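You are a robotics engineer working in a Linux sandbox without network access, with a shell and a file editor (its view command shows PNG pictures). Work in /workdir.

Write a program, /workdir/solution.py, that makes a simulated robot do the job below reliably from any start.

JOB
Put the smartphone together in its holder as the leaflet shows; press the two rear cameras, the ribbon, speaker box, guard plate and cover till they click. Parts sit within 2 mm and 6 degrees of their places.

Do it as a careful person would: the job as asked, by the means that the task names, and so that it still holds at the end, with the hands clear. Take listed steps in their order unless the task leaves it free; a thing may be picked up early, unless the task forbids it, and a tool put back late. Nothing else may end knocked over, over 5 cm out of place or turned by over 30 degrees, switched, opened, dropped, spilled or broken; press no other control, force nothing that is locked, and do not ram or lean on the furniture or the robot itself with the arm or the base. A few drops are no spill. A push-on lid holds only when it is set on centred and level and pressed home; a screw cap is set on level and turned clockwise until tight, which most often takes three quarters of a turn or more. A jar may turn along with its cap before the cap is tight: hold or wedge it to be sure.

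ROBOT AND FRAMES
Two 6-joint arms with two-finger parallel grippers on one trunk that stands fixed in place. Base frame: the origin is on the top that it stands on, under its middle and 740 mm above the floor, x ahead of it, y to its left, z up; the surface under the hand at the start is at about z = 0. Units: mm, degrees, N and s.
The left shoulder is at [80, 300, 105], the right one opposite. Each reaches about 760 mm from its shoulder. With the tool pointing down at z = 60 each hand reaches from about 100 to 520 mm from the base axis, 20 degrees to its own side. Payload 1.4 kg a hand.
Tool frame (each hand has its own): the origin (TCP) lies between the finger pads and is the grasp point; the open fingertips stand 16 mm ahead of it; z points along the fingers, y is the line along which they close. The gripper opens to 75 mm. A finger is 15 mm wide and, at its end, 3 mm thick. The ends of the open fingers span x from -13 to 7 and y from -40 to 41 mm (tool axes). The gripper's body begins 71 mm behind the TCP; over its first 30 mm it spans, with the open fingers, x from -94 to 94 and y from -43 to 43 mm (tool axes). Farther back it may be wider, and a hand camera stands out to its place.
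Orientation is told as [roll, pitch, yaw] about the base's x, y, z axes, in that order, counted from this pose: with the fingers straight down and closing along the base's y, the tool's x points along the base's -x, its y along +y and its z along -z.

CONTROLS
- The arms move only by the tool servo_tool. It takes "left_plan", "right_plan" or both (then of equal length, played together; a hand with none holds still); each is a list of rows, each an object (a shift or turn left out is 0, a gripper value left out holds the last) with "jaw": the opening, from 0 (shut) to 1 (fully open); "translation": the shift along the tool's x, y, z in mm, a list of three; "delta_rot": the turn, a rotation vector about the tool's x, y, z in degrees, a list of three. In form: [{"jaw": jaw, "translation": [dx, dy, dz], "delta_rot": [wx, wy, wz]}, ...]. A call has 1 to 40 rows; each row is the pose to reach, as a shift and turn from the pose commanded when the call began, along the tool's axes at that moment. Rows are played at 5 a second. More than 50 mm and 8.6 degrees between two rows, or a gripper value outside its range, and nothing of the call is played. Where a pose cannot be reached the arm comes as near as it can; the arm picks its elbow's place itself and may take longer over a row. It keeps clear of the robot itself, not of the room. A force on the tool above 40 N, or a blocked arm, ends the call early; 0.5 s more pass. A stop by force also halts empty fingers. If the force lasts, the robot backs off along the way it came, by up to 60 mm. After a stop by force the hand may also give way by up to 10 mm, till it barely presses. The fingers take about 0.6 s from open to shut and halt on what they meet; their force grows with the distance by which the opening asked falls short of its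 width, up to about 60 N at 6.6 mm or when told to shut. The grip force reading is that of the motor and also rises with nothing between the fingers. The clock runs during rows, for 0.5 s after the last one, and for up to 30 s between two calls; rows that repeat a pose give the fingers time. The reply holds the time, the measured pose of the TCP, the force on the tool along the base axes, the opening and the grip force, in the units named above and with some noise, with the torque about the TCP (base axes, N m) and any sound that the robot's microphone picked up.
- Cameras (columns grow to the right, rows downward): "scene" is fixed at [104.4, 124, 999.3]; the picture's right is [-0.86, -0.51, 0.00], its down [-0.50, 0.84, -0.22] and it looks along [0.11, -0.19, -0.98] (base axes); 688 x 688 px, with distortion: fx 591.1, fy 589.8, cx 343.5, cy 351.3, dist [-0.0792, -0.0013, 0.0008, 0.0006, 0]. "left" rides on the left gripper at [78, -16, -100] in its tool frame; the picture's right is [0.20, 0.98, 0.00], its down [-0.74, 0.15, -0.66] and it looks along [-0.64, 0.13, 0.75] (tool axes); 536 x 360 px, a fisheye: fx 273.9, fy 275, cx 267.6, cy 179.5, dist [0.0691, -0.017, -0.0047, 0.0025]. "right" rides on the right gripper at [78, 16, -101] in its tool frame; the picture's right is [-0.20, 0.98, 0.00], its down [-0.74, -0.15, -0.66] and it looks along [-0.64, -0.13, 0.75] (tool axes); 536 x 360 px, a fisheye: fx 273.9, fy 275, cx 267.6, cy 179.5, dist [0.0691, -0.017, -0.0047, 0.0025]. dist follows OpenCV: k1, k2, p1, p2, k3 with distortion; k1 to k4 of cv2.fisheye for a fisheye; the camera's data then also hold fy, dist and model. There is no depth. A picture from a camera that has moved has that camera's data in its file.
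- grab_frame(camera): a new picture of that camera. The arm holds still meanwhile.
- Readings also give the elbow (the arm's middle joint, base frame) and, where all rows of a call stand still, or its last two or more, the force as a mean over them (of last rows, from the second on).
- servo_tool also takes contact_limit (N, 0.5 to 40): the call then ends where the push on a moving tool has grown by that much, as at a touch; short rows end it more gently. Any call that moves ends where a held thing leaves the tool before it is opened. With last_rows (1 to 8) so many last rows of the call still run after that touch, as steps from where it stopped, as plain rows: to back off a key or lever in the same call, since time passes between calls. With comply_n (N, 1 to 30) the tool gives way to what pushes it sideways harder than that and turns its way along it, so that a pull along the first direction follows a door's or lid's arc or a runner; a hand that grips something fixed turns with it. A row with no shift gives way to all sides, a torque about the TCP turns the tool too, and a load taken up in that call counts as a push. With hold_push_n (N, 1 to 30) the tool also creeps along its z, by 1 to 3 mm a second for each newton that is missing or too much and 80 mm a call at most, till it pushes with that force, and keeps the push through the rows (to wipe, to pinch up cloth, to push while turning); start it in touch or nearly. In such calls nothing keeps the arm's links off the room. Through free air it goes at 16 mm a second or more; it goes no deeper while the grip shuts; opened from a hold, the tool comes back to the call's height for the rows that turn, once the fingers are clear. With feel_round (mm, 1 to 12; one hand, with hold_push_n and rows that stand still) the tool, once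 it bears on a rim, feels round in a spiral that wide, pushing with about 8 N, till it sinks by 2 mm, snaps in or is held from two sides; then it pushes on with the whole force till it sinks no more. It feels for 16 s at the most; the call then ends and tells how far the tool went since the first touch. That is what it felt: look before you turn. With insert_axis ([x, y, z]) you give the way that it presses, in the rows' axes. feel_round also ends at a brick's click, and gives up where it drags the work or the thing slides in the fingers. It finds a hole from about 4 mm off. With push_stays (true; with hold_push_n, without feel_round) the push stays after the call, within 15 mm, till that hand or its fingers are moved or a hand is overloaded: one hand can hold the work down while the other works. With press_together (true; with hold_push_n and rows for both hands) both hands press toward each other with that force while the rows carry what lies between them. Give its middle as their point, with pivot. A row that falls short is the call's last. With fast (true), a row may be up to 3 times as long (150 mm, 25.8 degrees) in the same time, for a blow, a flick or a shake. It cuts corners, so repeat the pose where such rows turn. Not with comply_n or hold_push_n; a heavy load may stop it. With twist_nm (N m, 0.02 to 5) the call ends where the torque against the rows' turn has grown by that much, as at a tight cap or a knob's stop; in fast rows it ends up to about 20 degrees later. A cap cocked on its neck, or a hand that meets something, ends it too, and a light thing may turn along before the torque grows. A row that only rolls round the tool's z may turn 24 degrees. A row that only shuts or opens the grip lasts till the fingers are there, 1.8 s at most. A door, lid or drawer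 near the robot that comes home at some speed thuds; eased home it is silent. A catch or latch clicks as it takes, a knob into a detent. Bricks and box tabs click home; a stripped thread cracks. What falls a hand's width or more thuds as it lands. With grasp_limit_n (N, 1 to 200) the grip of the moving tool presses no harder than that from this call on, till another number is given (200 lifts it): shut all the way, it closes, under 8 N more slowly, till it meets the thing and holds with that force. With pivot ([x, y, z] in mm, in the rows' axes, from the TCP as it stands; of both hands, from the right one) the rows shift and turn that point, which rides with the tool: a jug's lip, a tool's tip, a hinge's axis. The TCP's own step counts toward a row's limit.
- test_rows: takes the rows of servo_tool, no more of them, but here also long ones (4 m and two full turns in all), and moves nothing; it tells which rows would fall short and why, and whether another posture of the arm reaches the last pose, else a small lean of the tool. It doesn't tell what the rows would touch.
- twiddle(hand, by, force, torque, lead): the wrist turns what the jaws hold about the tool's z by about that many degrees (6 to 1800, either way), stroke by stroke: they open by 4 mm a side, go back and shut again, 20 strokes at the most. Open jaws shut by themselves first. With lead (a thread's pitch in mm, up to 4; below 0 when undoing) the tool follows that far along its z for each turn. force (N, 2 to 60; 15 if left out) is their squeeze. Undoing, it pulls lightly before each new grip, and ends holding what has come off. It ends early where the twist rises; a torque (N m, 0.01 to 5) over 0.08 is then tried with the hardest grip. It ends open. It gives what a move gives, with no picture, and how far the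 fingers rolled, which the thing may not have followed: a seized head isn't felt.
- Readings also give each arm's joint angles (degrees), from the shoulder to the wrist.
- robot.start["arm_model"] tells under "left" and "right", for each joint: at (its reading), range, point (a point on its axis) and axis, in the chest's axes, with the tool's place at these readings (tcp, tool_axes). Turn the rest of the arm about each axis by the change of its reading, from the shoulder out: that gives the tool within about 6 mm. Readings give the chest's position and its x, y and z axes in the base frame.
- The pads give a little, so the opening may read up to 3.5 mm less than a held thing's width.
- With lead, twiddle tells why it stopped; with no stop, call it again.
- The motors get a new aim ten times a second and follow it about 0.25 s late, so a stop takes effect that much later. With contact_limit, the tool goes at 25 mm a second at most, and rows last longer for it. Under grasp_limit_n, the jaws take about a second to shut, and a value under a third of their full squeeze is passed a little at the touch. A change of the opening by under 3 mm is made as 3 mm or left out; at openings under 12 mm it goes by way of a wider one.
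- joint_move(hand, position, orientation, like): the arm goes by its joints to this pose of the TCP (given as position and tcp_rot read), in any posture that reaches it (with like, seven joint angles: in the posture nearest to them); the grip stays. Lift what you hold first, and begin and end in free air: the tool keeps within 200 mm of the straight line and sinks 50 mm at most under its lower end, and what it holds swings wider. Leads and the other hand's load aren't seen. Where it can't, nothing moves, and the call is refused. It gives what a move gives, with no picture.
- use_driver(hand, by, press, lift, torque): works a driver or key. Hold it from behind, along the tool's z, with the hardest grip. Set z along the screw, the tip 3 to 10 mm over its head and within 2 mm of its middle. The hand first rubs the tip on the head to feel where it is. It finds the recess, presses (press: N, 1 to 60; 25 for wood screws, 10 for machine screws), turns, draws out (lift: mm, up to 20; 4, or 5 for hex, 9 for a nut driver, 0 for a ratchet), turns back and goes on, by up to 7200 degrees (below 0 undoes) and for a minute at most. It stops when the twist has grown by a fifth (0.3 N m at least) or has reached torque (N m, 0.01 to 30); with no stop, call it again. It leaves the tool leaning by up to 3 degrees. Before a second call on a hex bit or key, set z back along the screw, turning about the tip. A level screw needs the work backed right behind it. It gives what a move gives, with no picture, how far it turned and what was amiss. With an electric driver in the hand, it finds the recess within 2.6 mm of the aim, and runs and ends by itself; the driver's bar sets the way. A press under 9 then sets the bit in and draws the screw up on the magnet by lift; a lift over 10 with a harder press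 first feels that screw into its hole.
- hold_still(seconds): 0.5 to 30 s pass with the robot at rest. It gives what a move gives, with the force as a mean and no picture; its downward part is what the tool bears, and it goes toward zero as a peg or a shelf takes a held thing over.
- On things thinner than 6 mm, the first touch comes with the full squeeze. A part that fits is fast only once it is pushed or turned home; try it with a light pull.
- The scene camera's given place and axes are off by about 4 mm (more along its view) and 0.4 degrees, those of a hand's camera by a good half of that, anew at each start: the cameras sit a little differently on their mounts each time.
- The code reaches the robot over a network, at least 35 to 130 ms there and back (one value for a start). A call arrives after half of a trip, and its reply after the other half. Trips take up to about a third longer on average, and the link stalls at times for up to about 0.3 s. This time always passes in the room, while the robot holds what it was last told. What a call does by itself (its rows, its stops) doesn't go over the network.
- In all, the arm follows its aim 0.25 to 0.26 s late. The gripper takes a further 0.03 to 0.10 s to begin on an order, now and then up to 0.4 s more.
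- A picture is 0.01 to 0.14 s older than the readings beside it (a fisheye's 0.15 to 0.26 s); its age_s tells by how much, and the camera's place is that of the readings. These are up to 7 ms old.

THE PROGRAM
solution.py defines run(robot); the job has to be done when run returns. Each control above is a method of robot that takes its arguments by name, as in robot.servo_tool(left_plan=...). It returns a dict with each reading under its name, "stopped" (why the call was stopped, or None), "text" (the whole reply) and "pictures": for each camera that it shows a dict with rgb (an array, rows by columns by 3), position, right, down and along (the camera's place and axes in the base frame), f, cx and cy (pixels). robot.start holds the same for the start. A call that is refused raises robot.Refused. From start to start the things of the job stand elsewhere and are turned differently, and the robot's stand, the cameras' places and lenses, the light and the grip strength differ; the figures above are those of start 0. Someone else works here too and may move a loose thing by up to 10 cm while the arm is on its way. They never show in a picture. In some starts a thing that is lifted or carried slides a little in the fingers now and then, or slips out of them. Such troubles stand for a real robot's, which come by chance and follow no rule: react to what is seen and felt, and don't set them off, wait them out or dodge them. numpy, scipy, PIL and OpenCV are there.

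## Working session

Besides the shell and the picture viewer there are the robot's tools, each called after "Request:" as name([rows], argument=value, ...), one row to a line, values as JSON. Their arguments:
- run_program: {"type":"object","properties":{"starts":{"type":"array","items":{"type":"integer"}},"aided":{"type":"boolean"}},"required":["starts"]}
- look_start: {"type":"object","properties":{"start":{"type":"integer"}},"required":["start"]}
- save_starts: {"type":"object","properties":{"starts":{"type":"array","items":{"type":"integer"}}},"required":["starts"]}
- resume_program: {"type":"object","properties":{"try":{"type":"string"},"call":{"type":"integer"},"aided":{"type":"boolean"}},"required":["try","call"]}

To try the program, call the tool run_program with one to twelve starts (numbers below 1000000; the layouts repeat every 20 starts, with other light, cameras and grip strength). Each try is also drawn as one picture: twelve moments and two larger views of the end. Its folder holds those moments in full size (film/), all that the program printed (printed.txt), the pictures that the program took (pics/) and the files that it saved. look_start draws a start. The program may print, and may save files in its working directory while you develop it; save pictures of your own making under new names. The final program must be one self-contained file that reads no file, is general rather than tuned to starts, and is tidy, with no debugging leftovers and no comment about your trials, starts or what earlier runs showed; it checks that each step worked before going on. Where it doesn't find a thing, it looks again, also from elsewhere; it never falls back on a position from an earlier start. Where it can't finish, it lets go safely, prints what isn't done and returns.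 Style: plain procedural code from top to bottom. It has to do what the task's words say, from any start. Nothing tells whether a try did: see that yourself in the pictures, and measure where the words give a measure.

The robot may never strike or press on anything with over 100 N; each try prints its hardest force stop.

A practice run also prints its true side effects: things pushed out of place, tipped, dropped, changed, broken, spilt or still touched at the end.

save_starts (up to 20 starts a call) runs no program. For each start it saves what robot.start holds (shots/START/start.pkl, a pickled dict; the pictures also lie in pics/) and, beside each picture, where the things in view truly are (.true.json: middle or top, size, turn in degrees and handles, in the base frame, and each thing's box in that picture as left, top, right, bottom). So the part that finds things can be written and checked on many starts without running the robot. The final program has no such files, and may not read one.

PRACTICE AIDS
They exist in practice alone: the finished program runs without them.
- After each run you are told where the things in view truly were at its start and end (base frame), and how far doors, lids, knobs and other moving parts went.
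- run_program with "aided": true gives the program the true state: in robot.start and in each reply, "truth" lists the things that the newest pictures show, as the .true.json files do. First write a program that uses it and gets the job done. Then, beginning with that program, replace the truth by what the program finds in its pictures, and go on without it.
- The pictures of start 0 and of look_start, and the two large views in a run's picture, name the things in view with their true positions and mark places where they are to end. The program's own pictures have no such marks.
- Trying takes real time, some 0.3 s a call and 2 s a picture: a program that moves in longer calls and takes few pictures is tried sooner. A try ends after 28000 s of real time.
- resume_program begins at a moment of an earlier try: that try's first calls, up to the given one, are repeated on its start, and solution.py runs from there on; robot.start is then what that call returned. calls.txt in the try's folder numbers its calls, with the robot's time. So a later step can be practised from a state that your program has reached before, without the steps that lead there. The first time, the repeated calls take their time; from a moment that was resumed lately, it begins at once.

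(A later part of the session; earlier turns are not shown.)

```bash
cd /workdir && ls && ls src dev runs && wc -l src/* && cat mk.sh
```

```text
__pycache__
dev
mk.sh
pics
runs
shots
solution.py
src
start0
dev:
ba.pkl
ba.py
ba2.py
ba3.py
cam.py
e1.py
e10.py
e11.py
e12.py
e13.py
e14.py
e15.py
e16.py
e17.py
e18.py
e19.py
e2.py
e3.py
e4.py
e5.py
e6.py
e7.py
e8.py
e9.py
ex.py
fing.py
fitted.py
fric.py
harness.py
hb.py
kin.py
layouts.pkl
lib.py
models_old.py
mont.py
orth.py
pl.py
pz.py
rv.py
sfm.pkl
sfm.py
spies.py
src_old
stiff.py
sub.py
surv.py
t1.py
t2.py
tr.py
x10.py
x18.py
xlib.py
zoom.py

runs:
002_start11
003_start11
004_start11
005_start11
006_start11
007_start11
008_start0
008_start3
008_start5
009_start0
010_start0
011_start0
012_start0
013_start0
014_start0
015_start0
016_start0
017_start0
018_start0
019_start0
020_start0
021_start0
022_start0
023_start0
024_start0
025_start1
025_start3
026_start1

src:
10_geometry.py
20_models.py
30_vision.py
40_arms.py
50_moves.py
60_seeing.py
65_finding.py
70_placing.py
80_planning.py
90_job.py
  124 src/10_geometry.py
  109 src/20_models.py
  231 src/30_vision.py
  156 src/40_arms.py
  116 src/50_moves.py
  134 src/60_seeing.py
  127 src/65_finding.py
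   70 src/70_placing.py
  129 src/80_planning.py
  150 src/90_job.py
 1346 total
#!/bin/sh
cd /workdir
if [ -n "$1" ]; then (cat src/[0-9]*.py dev/harness.py dev/spies.py; for f in "$@"; do [ $f = - ] || cat dev/$f.py; done) > solution.py; else cat src/[0-9]*.py > solution.py; fi
python -m py_compile solution.py
```

```bash
cd /workdir && cat runs/026_start1/trace.txt | cut -c1-220 | head -200
```

```text
[337]   LOST guard plate
[345]   examined 0.91 [-60.36  41.7  -12.97   0.31  -4.96  -8.19] TRUE tilt 5 z [0.0, 6.0] yaw -8.0
[345] spot guard plate [283.  27.   0.] ('holder', array([-113.91,   33.93,    1.38,    0.34,   -5.01,   -8.3 ]), array([327.53,  84.71,   1.91,  -4.23,  -1.3 , -96.21])) {'name': 'guard plate', 'centre': [327.0, 74.0, 3
[345] == guard plate
[345]   plan left (0, 0, 0) frame touch
[351]   touched [-0.01 -0.   -1.22 -0.03  0.27 -0.21] calls 2 F [-4.   4.3  0.4]
[353]    sight holder 2 0.61
[358]   held 0.86 [ 0.1  -0.05  0.77 -1.51 -3.56  0.22] gap 44.6 TRUE tilt 3 z [27.0, 32.0] yaw 1.0
[362]   brought [ 0.03  0.    0.54  0.1  -0.05  0.43] calls 4
[368]   examined 0.73 [ 0.21  0.03  0.94 -0.01  0.29 -0.18] TRUE tilt 0 z [16.0, 18.0] yaw 0.0
[368]   press
[374]   touched [-0.59 -0.1  -0.8   0.17 -0.03  0.14] calls 2 F [-5.9  6.8 -0.2]
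[376]    >> heard: snap
[382]   examined 0.78 [ 0.13  0.06 -0.13 -0.22  0.4  -0.08] TRUE tilt 0 z [15.0, 17.0] yaw -1.0
[382] == finger reader
[382]   plan left (90, 0, 0) guard plate 
[388]   brought [-0.32 -0.66  0.43 -0.25 -0.01 -0.23] calls 2
[395]   held 0.77 [ 0.08  0.03 -0.74 -3.64 -0.5  -0.02] gap 12.2 TRUE tilt 0 z [26.0, 29.0] yaw 0.0
[405]   brought [-0.08  0.15 -0.05 -0.41  0.39 -0.66] calls 10
[411]   examined 0.71 [ 0.11 -0.45  0.06 -0.31  0.07  0.  ] TRUE tilt 0 z [16.0, 19.0] yaw 0.0
```

```bash
cd /workdir && cat src/10_geometry.py src/20_models.py src/30_vision.py
```

```text
import cv2
import numpy as np
from scipy.ndimage import gaussian_filter1d
from scipy.optimize import linprog
from scipy.spatial import ConvexHull
from scipy.spatial.transform import Rotation

# ---------------------------------------------------------------- poses


def pose(shift=(0, 0, 0), turn=(0, 0, 0)):
    """4 x 4 pose from a shift (mm) and a rotation vector (degrees)."""
    T = np.eye(4)
    T[:3, :3] = cv2.Rodrigues(np.radians(np.array(turn, float)))[0]
    T[:3, 3] = shift
    return T


def flat(x, y, z=0.0, yaw=0.0):
    return pose((x, y, z), (0, 0, yaw))


def inv(T):
    return np.linalg.inv(T)


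def apply(T, points):
    return np.asarray(points, float) @ T[:3, :3].T + T[:3, 3]


def turn_of(T):
    return np.degrees(cv2.Rodrigues(T[:3, :3].copy())[0].ravel())


def gap_to(A, B):
    """Shift and turn, along the outer axes, that take pose B to pose A."""
    return np.r_[A[:3, 3] - B[:3, 3], turn_of(A @ inv(B))]


def yaw_of(T):
    return np.degrees(np.arctan2(T[1, 0], T[0, 0]))


def tilt_of(T):
    return np.degrees(np.arccos(np.clip(T[2, 2], -1, 1)))


def wrap(angle, period=360):
    return (angle + period / 2) % period - period / 2


# ---------------------------------------------------------------- solid models


def solid(corners, colour, side=None, rims=()):
    """A convex solid: its planes, bounding ball, colours and the outlines worth tracking.

    A colour with a fourth number, 1, is that of a metal, which may look much brighter or darker."""
    corners, top = np.array(corners, float), np.r_[colour, 0.0][:4]
    middle = (corners.min(0) + corners.max(0)) / 2
    return {'planes': np.unique(ConvexHull(corners).equations.round(6), axis=0), 'middle': middle,
            'radius': np.linalg.norm(corners - middle, axis=1).max(), 'rims': rims, 'top': top,
            'side': top * (0.6, 0.6, 0.6, 1) if side is None else np.r_[side, 0.0][:4]}


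def prism(outline, z0, z1, colour, side=None):
    foot, top = (np.c_[outline, np.full(len(outline), z)] for z in (z0, z1))
    return [solid(np.r_[foot, top], colour, side, (top, foot) if z1 - z0 > 0.7 else (top,))]


def box(x0, x1, y0, y1, z0, z1, colour, side=None):
    return prism([(x0, y0), (x1, y0), (x1, y1), (x0, y1)], z0, z1, colour, side)


def block(width, depth, z0, z1, colour, side=None, x=0, y=0):
    return box(x - width / 2, x + width / 2, y - depth / 2, y + depth / 2, z0, z1, colour, side)


def disc(x, y, radius, z0, z1, colour, side=None):
    a = np.arange(20) * np.pi / 10
    return prism(np.c_[x + radius * np.cos(a), y + radius * np.sin(a)], z0, z1, colour, side)


def rounded(width, depth, radius):
    a = np.radians([90 * k + b for k in range(4) for b in (0, 22.5, 45, 67.5, 90)])
    signs = np.repeat([(1, 1), (-1, 1), (-1, -1), (1, -1)], 5, axis=0)
    return signs * (width / 2 - radius, depth / 2 - radius) + radius * np.c_[np.cos(a), np.sin(a)]


def clipped(width, depth, cut, corner):
    """A rectangle with one corner (0 to 3, counter-clockwise from -x, -y) cut off."""
    points = np.roll([(-1, -1), (1, -1), (1, 1), (-1, 1)], -corner, axis=0) * (width / 2, depth / 2)
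    ends = [points[0] + cut * np.sign(points[k] - points[0]) for k in (3, 1)]
    return np.r_[ends, points[1:]]


def ring(outer, inner, z0, z1, colour, side=None):
    n = len(outer)
    return [s for k in range(n) for s in prism([outer[k], outer[(k + 1) % n], inner[(k + 1) % n], inner[k]], z0, z1, colour, side)]


def pocket(x, y, width, depth, wall, z0, z1, colour, side=None):
    signs = np.array([(-1, -1), (1, -1), (1, 1), (-1, 1)])
    inner = signs * (width / 2, depth / 2) + (x, y)
    return ring(inner + signs * wall, inner, z0, z1, colour, side)


def model(solids, spacing):
    """Solids together with points, about `spacing` apart, along their outlines."""
    points, tangents, edge = [], [], []
    for k, s in enumerate(solids):
        for level, rim in enumerate(s['rims']):
            for j, (a, b) in enumerate(zip(rim, np.roll(rim, -1, axis=0))):
                length = np.linalg.norm(b - a)
                if length < 1.7 and len(rim) < 10:
                    continue
                n = max(1, int((length - 1) / spacing))
                for t in (np.arange(n) + 1) / (n + 1):
                    points.append(a + (b - a) * t)
                    tangents.append((b - a) / length)
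                    edge.append((k, level, j, t))
    return {'solids': solids, 'points': np.array(points), 'tangents': np.array(tangents), 'edge': np.array(edge)}


# ---------------------------------------------------------------- the things of the job
# All in mm. The holder and the rests have their origin on the table, parts under their middle; x runs from the
# phone's top to its bottom end.

WOOD, RED, BLUE, GREY, BLACK = (175, 135, 85), (175, 75, 50), (55, 78, 108), (155, 152, 150), (38, 37, 36)
STEEL, GOLD, COPPER, SLATE, TEAL = (165, 163, 160, 1), (190, 150, 65), (185, 125, 90), (92, 94, 96), (45, 125, 135)
GREEN, NAVY, LENS, PALE, CREAM = (45, 110, 65), (45, 95, 125), (30, 42, 85), (165, 167, 163), (185, 172, 148)
TAPE, WHITE, RUBBER, BRONZE = (75, 73, 70), (205, 203, 192), (48, 46, 44), (150, 138, 115, 1)
DARK, SHADE = (54, 53, 52), (27, 26, 26)
FLOOR = 11
# The pockets of the frame: x, y, width and depth.
POCKETS = {'large camera': (-62.3, 23.2, 14, 14), 'small camera': (-47.5, 23.2, 11, 11), 'coin motor': (58, 24.2, 11, 11),
           'selfie camera': (-64.8, 8.6, 9, 9), 'ear speaker': (-64.8, -6.7, 9, 15)}

SHAPES = {
    'holder': model(
        block(220, 150, 0, 1.2, RED) + block(183.9, 89.8, 1, 7.9, BLUE, BLUE)
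        + [s for x in (-1, 1) for y in (-1, 1) for s in disc(85 * x, 38 * y, 3, 8, 9.4, STEEL)]
        + [s for x in (-1, 1) for y in (-1, 1) for s in block(24, 7, 7, 10.4, BLUE, BLUE, x=50 * x, y=36.9 * y)]
        + [s for x in (-1, 1) for s in block(7, 44, 7, 10.4, BLUE, BLUE, x=76 * x)], 5),
    'frame': model(
        prism(rounded(143, 65, 9), 9, FLOOR, GREY)
        + ring(rounded(144.3, 66, 8.1), rounded(140, 61.8, 6.1), 9, 14.7, DARK, SHADE)
        + [s for y in (-1, 1) for s in block(55, 10, FLOOR, FLOOR + 0.1, TAPE, x=9.5, y=14 * y)]
        + box(-27.1, -25.5, -32, 32, FLOOR, 13.4, DARK, SHADE) + box(44.3, 45.8, -32, 32, FLOOR, 13.5, DARK, SHADE)
        + box(-26, 45, 28.6, 32, FLOOR, 13.6, GREY) + box(-26, 45, -32, -28.5, FLOOR, 13.4, GREY)
        + box(45, 71, 16.5, 18, FLOOR, 13.4, DARK, SHADE)
        + prism([(-71, -15), (-71, -27), (-66, -32), (-59.4, -32), (-59.4, -15)], FLOOR, 12.8, DARK, SHADE)
        + [s for y in (-19.8, -26.9) for s in disc(-65.1, y, 1.7, 12, 14.0, GOLD)]
        + [s for place in POCKETS.values() for s in pocket(*place, 0.65, FLOOR, 12.1, DARK, SHADE)], 2.5),
    'coin motor': model(disc(0, 0, 5, 0, 2.6, BRONZE, BRONZE) + disc(0, 0, 3.7, 2.2, 2.7, (165, 50, 42)), 1),
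    'selfie camera': model(block(8, 8, 0, 2.4, BLACK) + block(8, 8, 2.4, 2.7, GOLD + (1,)), 1),
    'ear speaker': model(block(8, 14, 0, 2.5, BLACK) + block(5.7, 11, 2.2, 2.7, (115, 115, 118, 1)), 1),
    'socket board': model(
        prism(clipped(23.7, 47, 3.2, 1), 0, 0.6, GREEN)
        + box(-11.6, -4, 4.3, 12.5, 0, 2.3, BLACK) + box(4.4, 11.3, 3.2, 11.3, 0, 2.5, STEEL)
        + block(4.2, 9.7, 0, 1.9, BLACK, x=-7.1, y=-12.6) + block(1.1, 9.4, 1.5, 2, GOLD, x=-7.1, y=-12.6), 2),
    'motherboard': model(
        block(31.7, 45.9, 0, 0.5, NAVY, y=-7.8) + box(2.8, 15.9, 15, 31, 0, 0.5, NAVY)
        + box(-15.2, 15, -10.7, 4, 0, 2.4, STEEL) + box(4.8, 13.5, 17.2, 28, 0, 2.1, STEEL)
        + box(-13.8, 2, -27.8, -12.7, 0, 2.1, COPPER)
        + block(4.6, 10.4, 0, 2.2, BLACK, x=9.4, y=-20.2) + block(1.2, 9.4, 1.8, 2.3, GOLD, x=9.4, y=-20.2), 2),
    'small camera': model(
        block(10, 10, 0, 5, DARK, SHADE) + disc(0, 0, 3.6, 4, 6.4, DARK, SHADE) + disc(0, 0, 2.3, 6.1, 6.6, LENS), 1),
    'large camera': model(
        block(13, 13, 0, 0.6, BLACK) + block(12.3, 12.3, 0.6, 5.8, (175, 173, 170, 1), (130, 130, 128, 1))
        + disc(0, 0, 5.3, 5, 7, BLACK) + disc(0, 0, 4, 6.7, 7.2, LENS), 1),
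    'pouch battery': model(
        block(68.4, 55.4, 0, 3.75, (160, 165, 168, 1)) + box(-34.3, -26.5, -27.9, 27.9, 0, 3.8, (200, 170, 35))
        + box(-33.5, -28.5, 12.1, 21.1, 3.6, 4.2, BLACK), 3),
    'link ribbon': model(
        block(80, 10.1, 1, 1.4, (180, 115, 60))
        + [s for x in (-1, 1) for s in block(5.7, 11.1, -0.5, 1.4, WHITE, BLACK, x=42.5 * x)], 2),
    'guard plate': model(
        prism(clipped(31.7, 45.4, 4.2, 0), 0, 1.1, SLATE)
        + box(-11.1, 11.9, -18.1, -5.1, 1, 1.4, COPPER) + pocket(4, 8, 14.3, 14.3, 0.7, 0, 2.3, BLACK), 2),
    'speaker box': model(
        prism(clipped(23.7, 42.9, 4.5, 2), 0, 1.75, (48, 47, 45)) + box(-6.4, 7.5, 2, 17, 1.6, 2.2, STEEL)
        + [s for x in (-1, 1) for s in disc(7 * x, -17, 1.5, 1.6, 2.2, GOLD)], 2),
    'finger reader': model(disc(0, 0, 6.1, 0, 2.2, STEEL) + disc(0, 0, 5.7, 1.9, 2.4, WHITE), 1),
    'rear cover': model(
        prism(rounded(146.8, 68.9, 9.3), 0, 6.8, TEAL, (28, 62, 62))
        + prism(rounded(32.1, 17.4, 3.4) + (-55.5, 23.3), 6, 8.4, BLACK)
        + disc(-62.3, 23.3, 5.6, 8.2, 8.8, STEEL) + disc(-62.3, 23.3, 4.4, 8.3, 8.9, LENS)
        + disc(-47.5, 23.3, 4.2, 8.2, 8.8, STEEL) + disc(-47.5, 23.3, 3.1, 8.3, 8.9, LENS), 3),
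}
# Each part's rest, its place there, and the size and offset of the pedestal under it.
ON_REST = {
    'coin motor': ('large rest', (52, 70, 11.8), (5.1, 5.1, 0)),
    'socket board': ('large rest', (-41.9, -15.2, 11.8), (14.3, 29.4, 0.2)),
    'pouch battery': ('large rest', (-32, 70, 11.8), (47.5, 36.9, 0)),
    'link ribbon': ('large rest', (0, -85, 10.5), (65.1, 6.4, 0)),
    'speaker box': ('large rest', (38, -14.9, 11.8), (14.2, 27.6, 0)),
    'selfie camera': ('small rest', (0, -15, 11.8), (4.1, 4.1, 0)),
    'ear speaker': ('small rest', (-55, -15, 11.8), (4.1, 8.4, 0)),
    'motherboard': ('small rest', (-42.2, 71, 11.8), (19.3, 31.5, -5.7)),
    'small camera': ('small rest', (35, -80, 11.8), (6, 6, 0)),
    'large camera': ('small rest', (-40, -80, 11.8), (8.2, 8.2, 0)),
    'guard plate': ('small rest', (38, 68, 11.8), (19.5, 30.9, 1.1)),
    'finger reader': ('small rest', (55, -15, 11.8), (7.1, 7.1, 0)),
}


def rest(name, colour):
    pedestals = [block(width, depth, 4, 11, colour, x=x, y=y + offset)[0]
                 for where, (x, y, _), (width, depth, offset) in ON_REST.values() if where == name]
    return model(block(169.1, 229.1, 0, 4, colour) + pedestals, 3)


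RESTS = {'small rest': rest('small rest', PALE), 'large rest': rest('large rest', CREAM)}
SHAPES.update(RESTS)

# A finger's cross-sections: z, then x of its far and near side, how far its far side stands back, and its thickness.
FINGER_CUTS = ((15.0, -3.8, 6.5, 0, 2.7), (10.1, -9.5, 6.5, 0, 3.7), (-12.0, -29.4, 6.5, 0.9, 7.5),
               (-50, -60.7, 6.6, 2.8, 23.2), (-72, -60.7, 6.6, 2.8, 34))
TIP = FINGER_CUTS[0][0]


def finger(side):
    cuts = [np.array([(far, side * back, z), (near, 0, z), (near, side * thick, z), (far, side * (back + 1.5), z)])
            for z, far, near, back, thick in FINGER_CUTS]
    return model([solid(np.r_[a, b], RUBBER, RUBBER, (np.r_[a[:2], b[1::-1]], np.r_[a[2:], b[:1:-1]]) if a[0, 2] > -40 else ())
                  for a, b in zip(cuts, cuts[1:])], 1.5)


FINGERS = {side: finger(side) for side in (-1, 1)}
PALM = model(box(-30, 18, -62, 62, -130, -64, RUBBER, RUBBER), 50)


# ---------------------------------------------------------------- cameras


def project(lens, X):
    """Pixels of points given in the camera's axes."""
    d = lens['dist']
    r = np.hypot(X[..., 0], X[..., 1]) + 1e-9
    if lens['model'] == 'fisheye':
        a = np.arctan2(r, X[..., 2])
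        s = a * (1 + a * a * (d[0] + a * a * (d[1] + a * a * (d[2] + a * a * d[3])))) / r
        x, y = X[..., 0] * s, X[..., 1] * s
    else:
        z = np.maximum(X[..., 2], r * 0.7)
        x, y = X[..., 0] / z, X[..., 1] / z
        q = x * x + y * y
        s = 1 + q * (d[0] + q * (d[1] + q * d[4]))
        x, y = x * s + 2 * d[2] * x * y + d[3] * (q + 2 * x * x), y * s + d[2] * (q + 2 * y * y) + 2 * d[3] * x * y
    return np.stack([lens['f'] * x + lens['cx'], lens['fy'] * y + lens['cy']], -1)


def rays_of(lens, pixels):
    """Unit rays through the pixels of a hand camera."""
    d = lens['dist']
    x, y = (pixels[..., 0] - lens['cx']) / lens['f'], (pixels[..., 1] - lens['cy']) / lens['fy']
    r = np.hypot(x, y) + 1e-9
    a = r
    for _ in range(5):
        a = r / (1 + a * a * (d[0] + a * a * (d[1] + a * a * (d[2] + a * a * d[3]))))
    return np.stack([x / r * np.sin(a), y / r * np.sin(a), np.cos(a)], -1)


def camera_pose(picture):
    T = np.eye(4)
    T[:3, :3] = Rotation.from_matrix(np.array([picture['right'], picture['down'], picture['along']]).T).as_matrix()
    T[:3, 3] = picture['position']
    return T


def sample(image, pixels):
    pixels = pixels.astype(np.float32)
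    return cv2.remap(image, pixels[..., 0], pixels[..., 1], cv2.INTER_CUBIC, borderMode=cv2.BORDER_REPLICATE)


def cast(rays, bodies):
    """Colour, distance and body number met by each ray. Bodies are (model, pose in the camera's axes)."""
    shape = rays.shape[:-1]
    rays = rays.reshape(-1, 3)
    colour = np.tile(np.r_[WOOD, 0.0], (len(rays), 1))
    depth, owner = np.full(len(rays), np.inf), np.full(len(rays), -1)
    for number, (body, T) in enumerate(bodies):
        eye, local = inv(T)[:3, 3], rays @ T[:3, :3]
        for s in body['solids']:
            away = s['middle'] - eye
            clear = away @ away - s['radius'] ** 2
            near = np.flatnonzero(local @ away > np.sqrt(clear)) if clear > 0 else np.arange(len(rays))
            if not len(near):
                continue
            normals = s['planes'][:, :3]
            slope = normals @ local[near].T + 1e-12
            t = -(normals @ eye + s['planes'][:, 3])[:, None] / slope
            entries = np.where(slope < 0, t, -np.inf)
            enter, leave = entries.max(0), np.where(slope > 0, t, np.inf).min(0)
            hit = (enter < leave) & (enter > 0) & (enter < depth[near])
            on_top = normals[entries[:, hit].argmax(0), 2] > 0.9
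            depth[near[hit]], owner[near[hit]] = enter[hit], number
            colour[near[hit]] = np.where(on_top[:, None], s['top'], s['side'])
    return colour.reshape(shape + (4,)), depth.reshape(shape), owner.reshape(shape)


# ---------------------------------------------------------------- fitting models to edges

GAMMA = 2.0  # blur acts on the light itself, so bright areas grow at the cost of dark ones


def edge_scores(view, bodies, movers, reach, blur=0.8):
    """How well the picture matches the models across each visible edge point of the bodies `movers`, for
    shifts of up to `reach` pixels."""
    lens = view['lens']
    X = np.concatenate([apply(bodies[k][1], bodies[k][0]['points']) for k in movers])
    along = np.concatenate([bodies[k][0]['tangents'] @ bodies[k][1][:3, :3].T for k in movers])
    source = np.concatenate([[(k, j) for j in range(len(bodies[k][0]['points']))] for k in movers])
    at = project(lens, X)
    height, width = view['image'].shape[:2]
    keep = np.flatnonzero((at > 4).all(1) & (at < (width - 5, height - 5)).all(1))
    distance = np.linalg.norm(X[keep], axis=1)
    keep = keep[cast(X[keep] / distance[:, None], bodies)[1] > distance - 0.05]
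    if len(keep) < 3:
        return None
    X, at, source = X[keep], at[keep], source[keep]
    along = project(lens, X + 0.1 * along[keep]) - at
    along /= np.linalg.norm(along, axis=1, keepdims=True) + 1e-9
    across = along[:, ::-1] * (1, -1)
    step = blur / 2
    half = np.arange(-8.5, 9) * step
    colours = cast(rays_of(lens, at[:, None] + half[:, None] * across[:, None]), bodies)[0]
    colours = np.array([colours[..., :3] * (1 + shine * colours[..., 3:]) for shine in (-0.4, 0.25)])
    own = np.linalg.norm(colours[:, :, 9] - colours[:, :, 8], axis=2)
    expected = np.diff(gaussian_filter1d(colours ** GAMMA, 2.2, axis=2, mode='nearest') ** (1 / GAMMA), axis=2)
    window = np.exp(-0.5 * (np.arange(-8, 9) / 4.0) ** 2)[:, None]
    n = int(np.ceil(reach / step))
    line = at[:, None] + (np.arange(-8.5 - n, 9 + n) * step)[:, None] * across[:, None]
    seen = sum(sample(view['image'], line + k * blur * along[:, None]) for k in (-1, 0, 1)) / 3
    seen = np.diff(gaussian_filter1d(seen, 2 * np.sqrt(max(0.1, 1 - (0.8 / blur) ** 2)), axis=1, mode='nearest'), axis=1)
    seen = np.lib.stride_tricks.sliding_window_view(seen, 17, axis=1)
    strength = np.sqrt((window * expected ** 2).sum((2, 3))) + 1e-6
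    match = (np.einsum('nsck,vnkc->vns', seen, window * expected) / strength[..., None]).max(0)
    energy = np.einsum('nsck,k->ns', seen ** 2, window[:, 0])
    good = ((own > 20) & (strength > 6)).any(0)
    if good.sum() < 3:
        return None
    return {'X': X[good], 'at': at[good], 'across': across[good], 'source': source[good], 'step': step,
            'match': match[good], 'score': (match / np.sqrt(energy + 30))[good]}


def pixel_shifts(view, edges, T):
    """Pixels by which each edge point moves across its edge per mm and degree of pose T, in T's own axes."""
    columns = []
    for unit in np.eye(6) * 0.01:
        moved = apply(T @ pose(unit[:3], unit[3:]) @ inv(T), edges['X'])
        columns.append(((project(view['lens'], moved) - edges['at']) * edges['across']).sum(1) / 0.01)
    return np.array(columns).T


def nearest_peaks(edges, guess, radius):
    """Shift, in pixels, and score of the best match within `radius` of each guess."""
    match, step = edges['match'], edges['step']
    shifts = (np.arange(match.shape[1]) - match.shape[1] // 2) * step
    peak = np.zeros(match.shape, bool)
    peak[:, 1:-1] = (match[:, 1:-1] >= match[:, :-2]) & (match[:, 1:-1] > match[:, 2:])
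    merit = np.where(peak & (edges['score'] > 0.45), edges['score'], 0) * np.maximum(0, 1 - ((shifts - guess[:, None]) / radius) ** 2)
    k, rows = np.clip(merit.argmax(1), 1, len(shifts) - 2), np.arange(len(match))
    a, b, c = (match[rows, k + j] for j in (-1, 0, 1))
    fine = np.clip(0.5 * (a - c) / np.minimum(a - 2 * b + c, -1e-6), -1, 1)
    return shifts[k] + fine * step, np.where(merit[rows, k] > 0, edges['score'][rows, k], 0)


def best_guess(edges, spread, reach):
    """The change of pose, of many tried, under which the most edge points find a match."""
    J, merits = edges['shifts'], np.maximum(edges['score'], 0) ** 2
    scale = np.minimum(spread, reach / 2 / (np.sqrt((J ** 2).mean(0)) + 1e-6))
    best, last, rng = np.zeros((1, 6)), merits.shape[1] - 1, np.random.default_rng(0)
    for shrink in (1, 0.5, 0.25, 0.12):
        tries = np.r_[best, best[rng.integers(len(best), size=1500)] + rng.normal(size=(1500, 6)) * scale * shrink]
        k = np.clip(np.rint(tries @ J.T / edges['step']).astype(int) + last // 2, 0, last)
        merit = merits[np.arange(len(J)), k].mean(1) - 0.004 * ((tries / spread) ** 2).sum(1)
        best = tries[np.argsort(-merit)[:12]]
    return best[0]


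def fit(views, bodies, movers, pivot, spread, reach):
    """The motion of the bodies `movers`, as one, that lays their edges on those of the pictures.

    `spread` is the doubt about their pose (3 x mm, 3 x degrees) in the axes of `pivot`, and `reach` how many pixels
    away edges are sought. Also returns the share of the edge points that were confirmed."""
    spread, total, motion = np.maximum(spread, 1e-3), np.zeros(6), np.eye(4)
    for r in [r for r in (reach, reach / 3) if r > 3.5] + [3.0, 1.6]:
        found = []
        for view in views:
            to_camera = inv(view['camera'])
            posed = [(body, to_camera @ motion @ T if k in movers else to_camera @ T) for k, (body, T) in enumerate(bodies)]
            edges = edge_scores(view, posed + view['blockers'], movers, r + 1, max(0.8, r / 10))
            if edges is not None:
                found.append({**edges, 'shifts': pixel_shifts(view, edges, to_camera @ motion @ pivot)})
        if not found:
            return motion, 0.0
        edges = {key: np.concatenate([e[key] for e in found]) for key in ('match', 'score', 'shifts')}
        J, edges['step'] = edges['shifts'], found[0]['step']
        change = best_guess(edges, spread, r) if r == reach and r > 3.5 else np.zeros(6)
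        for radius in np.geomspace(min(r, 4.0), max(1.0, min(r, 4.0) / 2.5), 5):
            shift, score = nearest_peaks(edges, J @ change, radius * 1.3)
            miss = shift - J @ change
            weight = score ** 3 / (1 + (miss / (radius / 3)) ** 2) / 0.4 ** 2
            normal = J.T @ (weight[:, None] * J) + np.diag(spread ** -2.0)
            change = np.linalg.solve(normal, J.T @ (weight * shift) - total / spread ** 2)
        motion, total = motion @ pivot @ pose(change[:3], change[3:]) @ inv(pivot), total + change
    return motion, np.mean((score > 0.6) & (abs(miss) < 0.7))


# ---------------------------------------------------------------- searching a picture


def tints(image, valid, width):
    """Hue, saturation and local brightness, each as a difference from the surroundings."""
    logs = np.log(np.maximum(image, 0) + 20).astype(np.float32)
    planes = np.dstack([logs[..., 0] - logs[..., 1], logs[..., 2] - logs[..., 1], logs[..., 1] / 2]) * valid[..., None]
    weight = cv2.GaussianBlur(valid.astype(np.float32), (0, 0), width) + 1e-4
    return ((planes - cv2.GaussianBlur(planes, (0, 0), width) / weight[..., None]) * valid[..., None]).astype(np.float32)


def ground_grid(half, step):
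    x, y = np.meshgrid(*(np.arange(-int(h / step), int(h / step) + 1) * step for h in half))
    return np.dstack([x, y, np.zeros_like(x)])


def search(view, bodies, area, half, count):
    """Where the bodies, posed about their common origin, are seen within `half` (x, y) of the pose `area` and on
    its plane, in any heading. Returns the poses of the `count` best matches, the best first."""
    size = abs(np.concatenate([apply(T, body['points']) for body, T in bodies])).max(0)
    step = max(0.6, np.sqrt(size[0] * size[1]) / 20)
    grid = ground_grid(size[:2] + 5 * step, step / 3)
    rays = grid - (0, 0, 3000)
    colours, _, owner = cast(rays / np.linalg.norm(rays, axis=2, keepdims=True), [(b, pose((0, 0, -3000)) @ T) for b, T in bodies])
    colours = cv2.GaussianBlur(np.where(owner[..., None] < 0, WOOD, colours[..., :3]), (0, 0), 2.5)
    reach = int(np.hypot(*size[:2]) / step) + 6
    points = ground_grid(np.array(half) + reach * step, step)
    X = apply(inv(view['camera']) @ area, points + (0, 0, size[2] * 0.7))
    at = project(view['lens'], X)
    height, width = view['image'].shape[:2]
    valid = (at > 1).all(2) & (at < (width - 2, height - 2)).all(2) & (X[..., 2] > 0.4 * np.linalg.norm(X, axis=2))
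    if view['blockers']:
        clear = cast(X / np.linalg.norm(X, axis=2, keepdims=True), view['blockers'])[2] < 0
        valid &= cv2.erode(clear.astype(np.uint8), np.ones((3, 3))) > 0
    image = tints(cv2.GaussianBlur(sample(cv2.GaussianBlur(view['image'], (0, 0), 0.8), at), (0, 0), 0.6), valid, 5)
    energy = (image ** 2).sum(2)
    best, heading = -1.0, 0
    for yaw in range(-180, 180, 6):
        spots = apply(flat(0, 0, 0, -yaw), ground_grid([(reach + 0.5) * step] * 2, step))[..., :2] * 3 / step
        inside = (abs(spots) < np.array(grid.shape[1::-1]) // 2).all(2)
        pattern = tints(sample(colours, spots + np.array(grid.shape[1::-1]) // 2), inside, 5)
        own = (pattern ** 2).sum()
        local = np.maximum(cv2.matchTemplate(energy, inside.astype(np.float32), cv2.TM_CCORR), 0)
        score = cv2.matchTemplate(image, pattern, cv2.TM_CCORR) / np.sqrt(own * (local + 0.1 * own))
        best, heading = np.maximum(best, score), np.where(score > best, yaw, heading)
    found = []
    for _ in range(count):
        row, column = np.unravel_index(best.argmax(), best.shape)
        found.append(area @ flat(*points[row + reach, column + reach], heading[row, column]))
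        cv2.circle(best, (int(column), int(row)), int(max(min(size[:2]), 8) / step), -1, -1)
    return found
```

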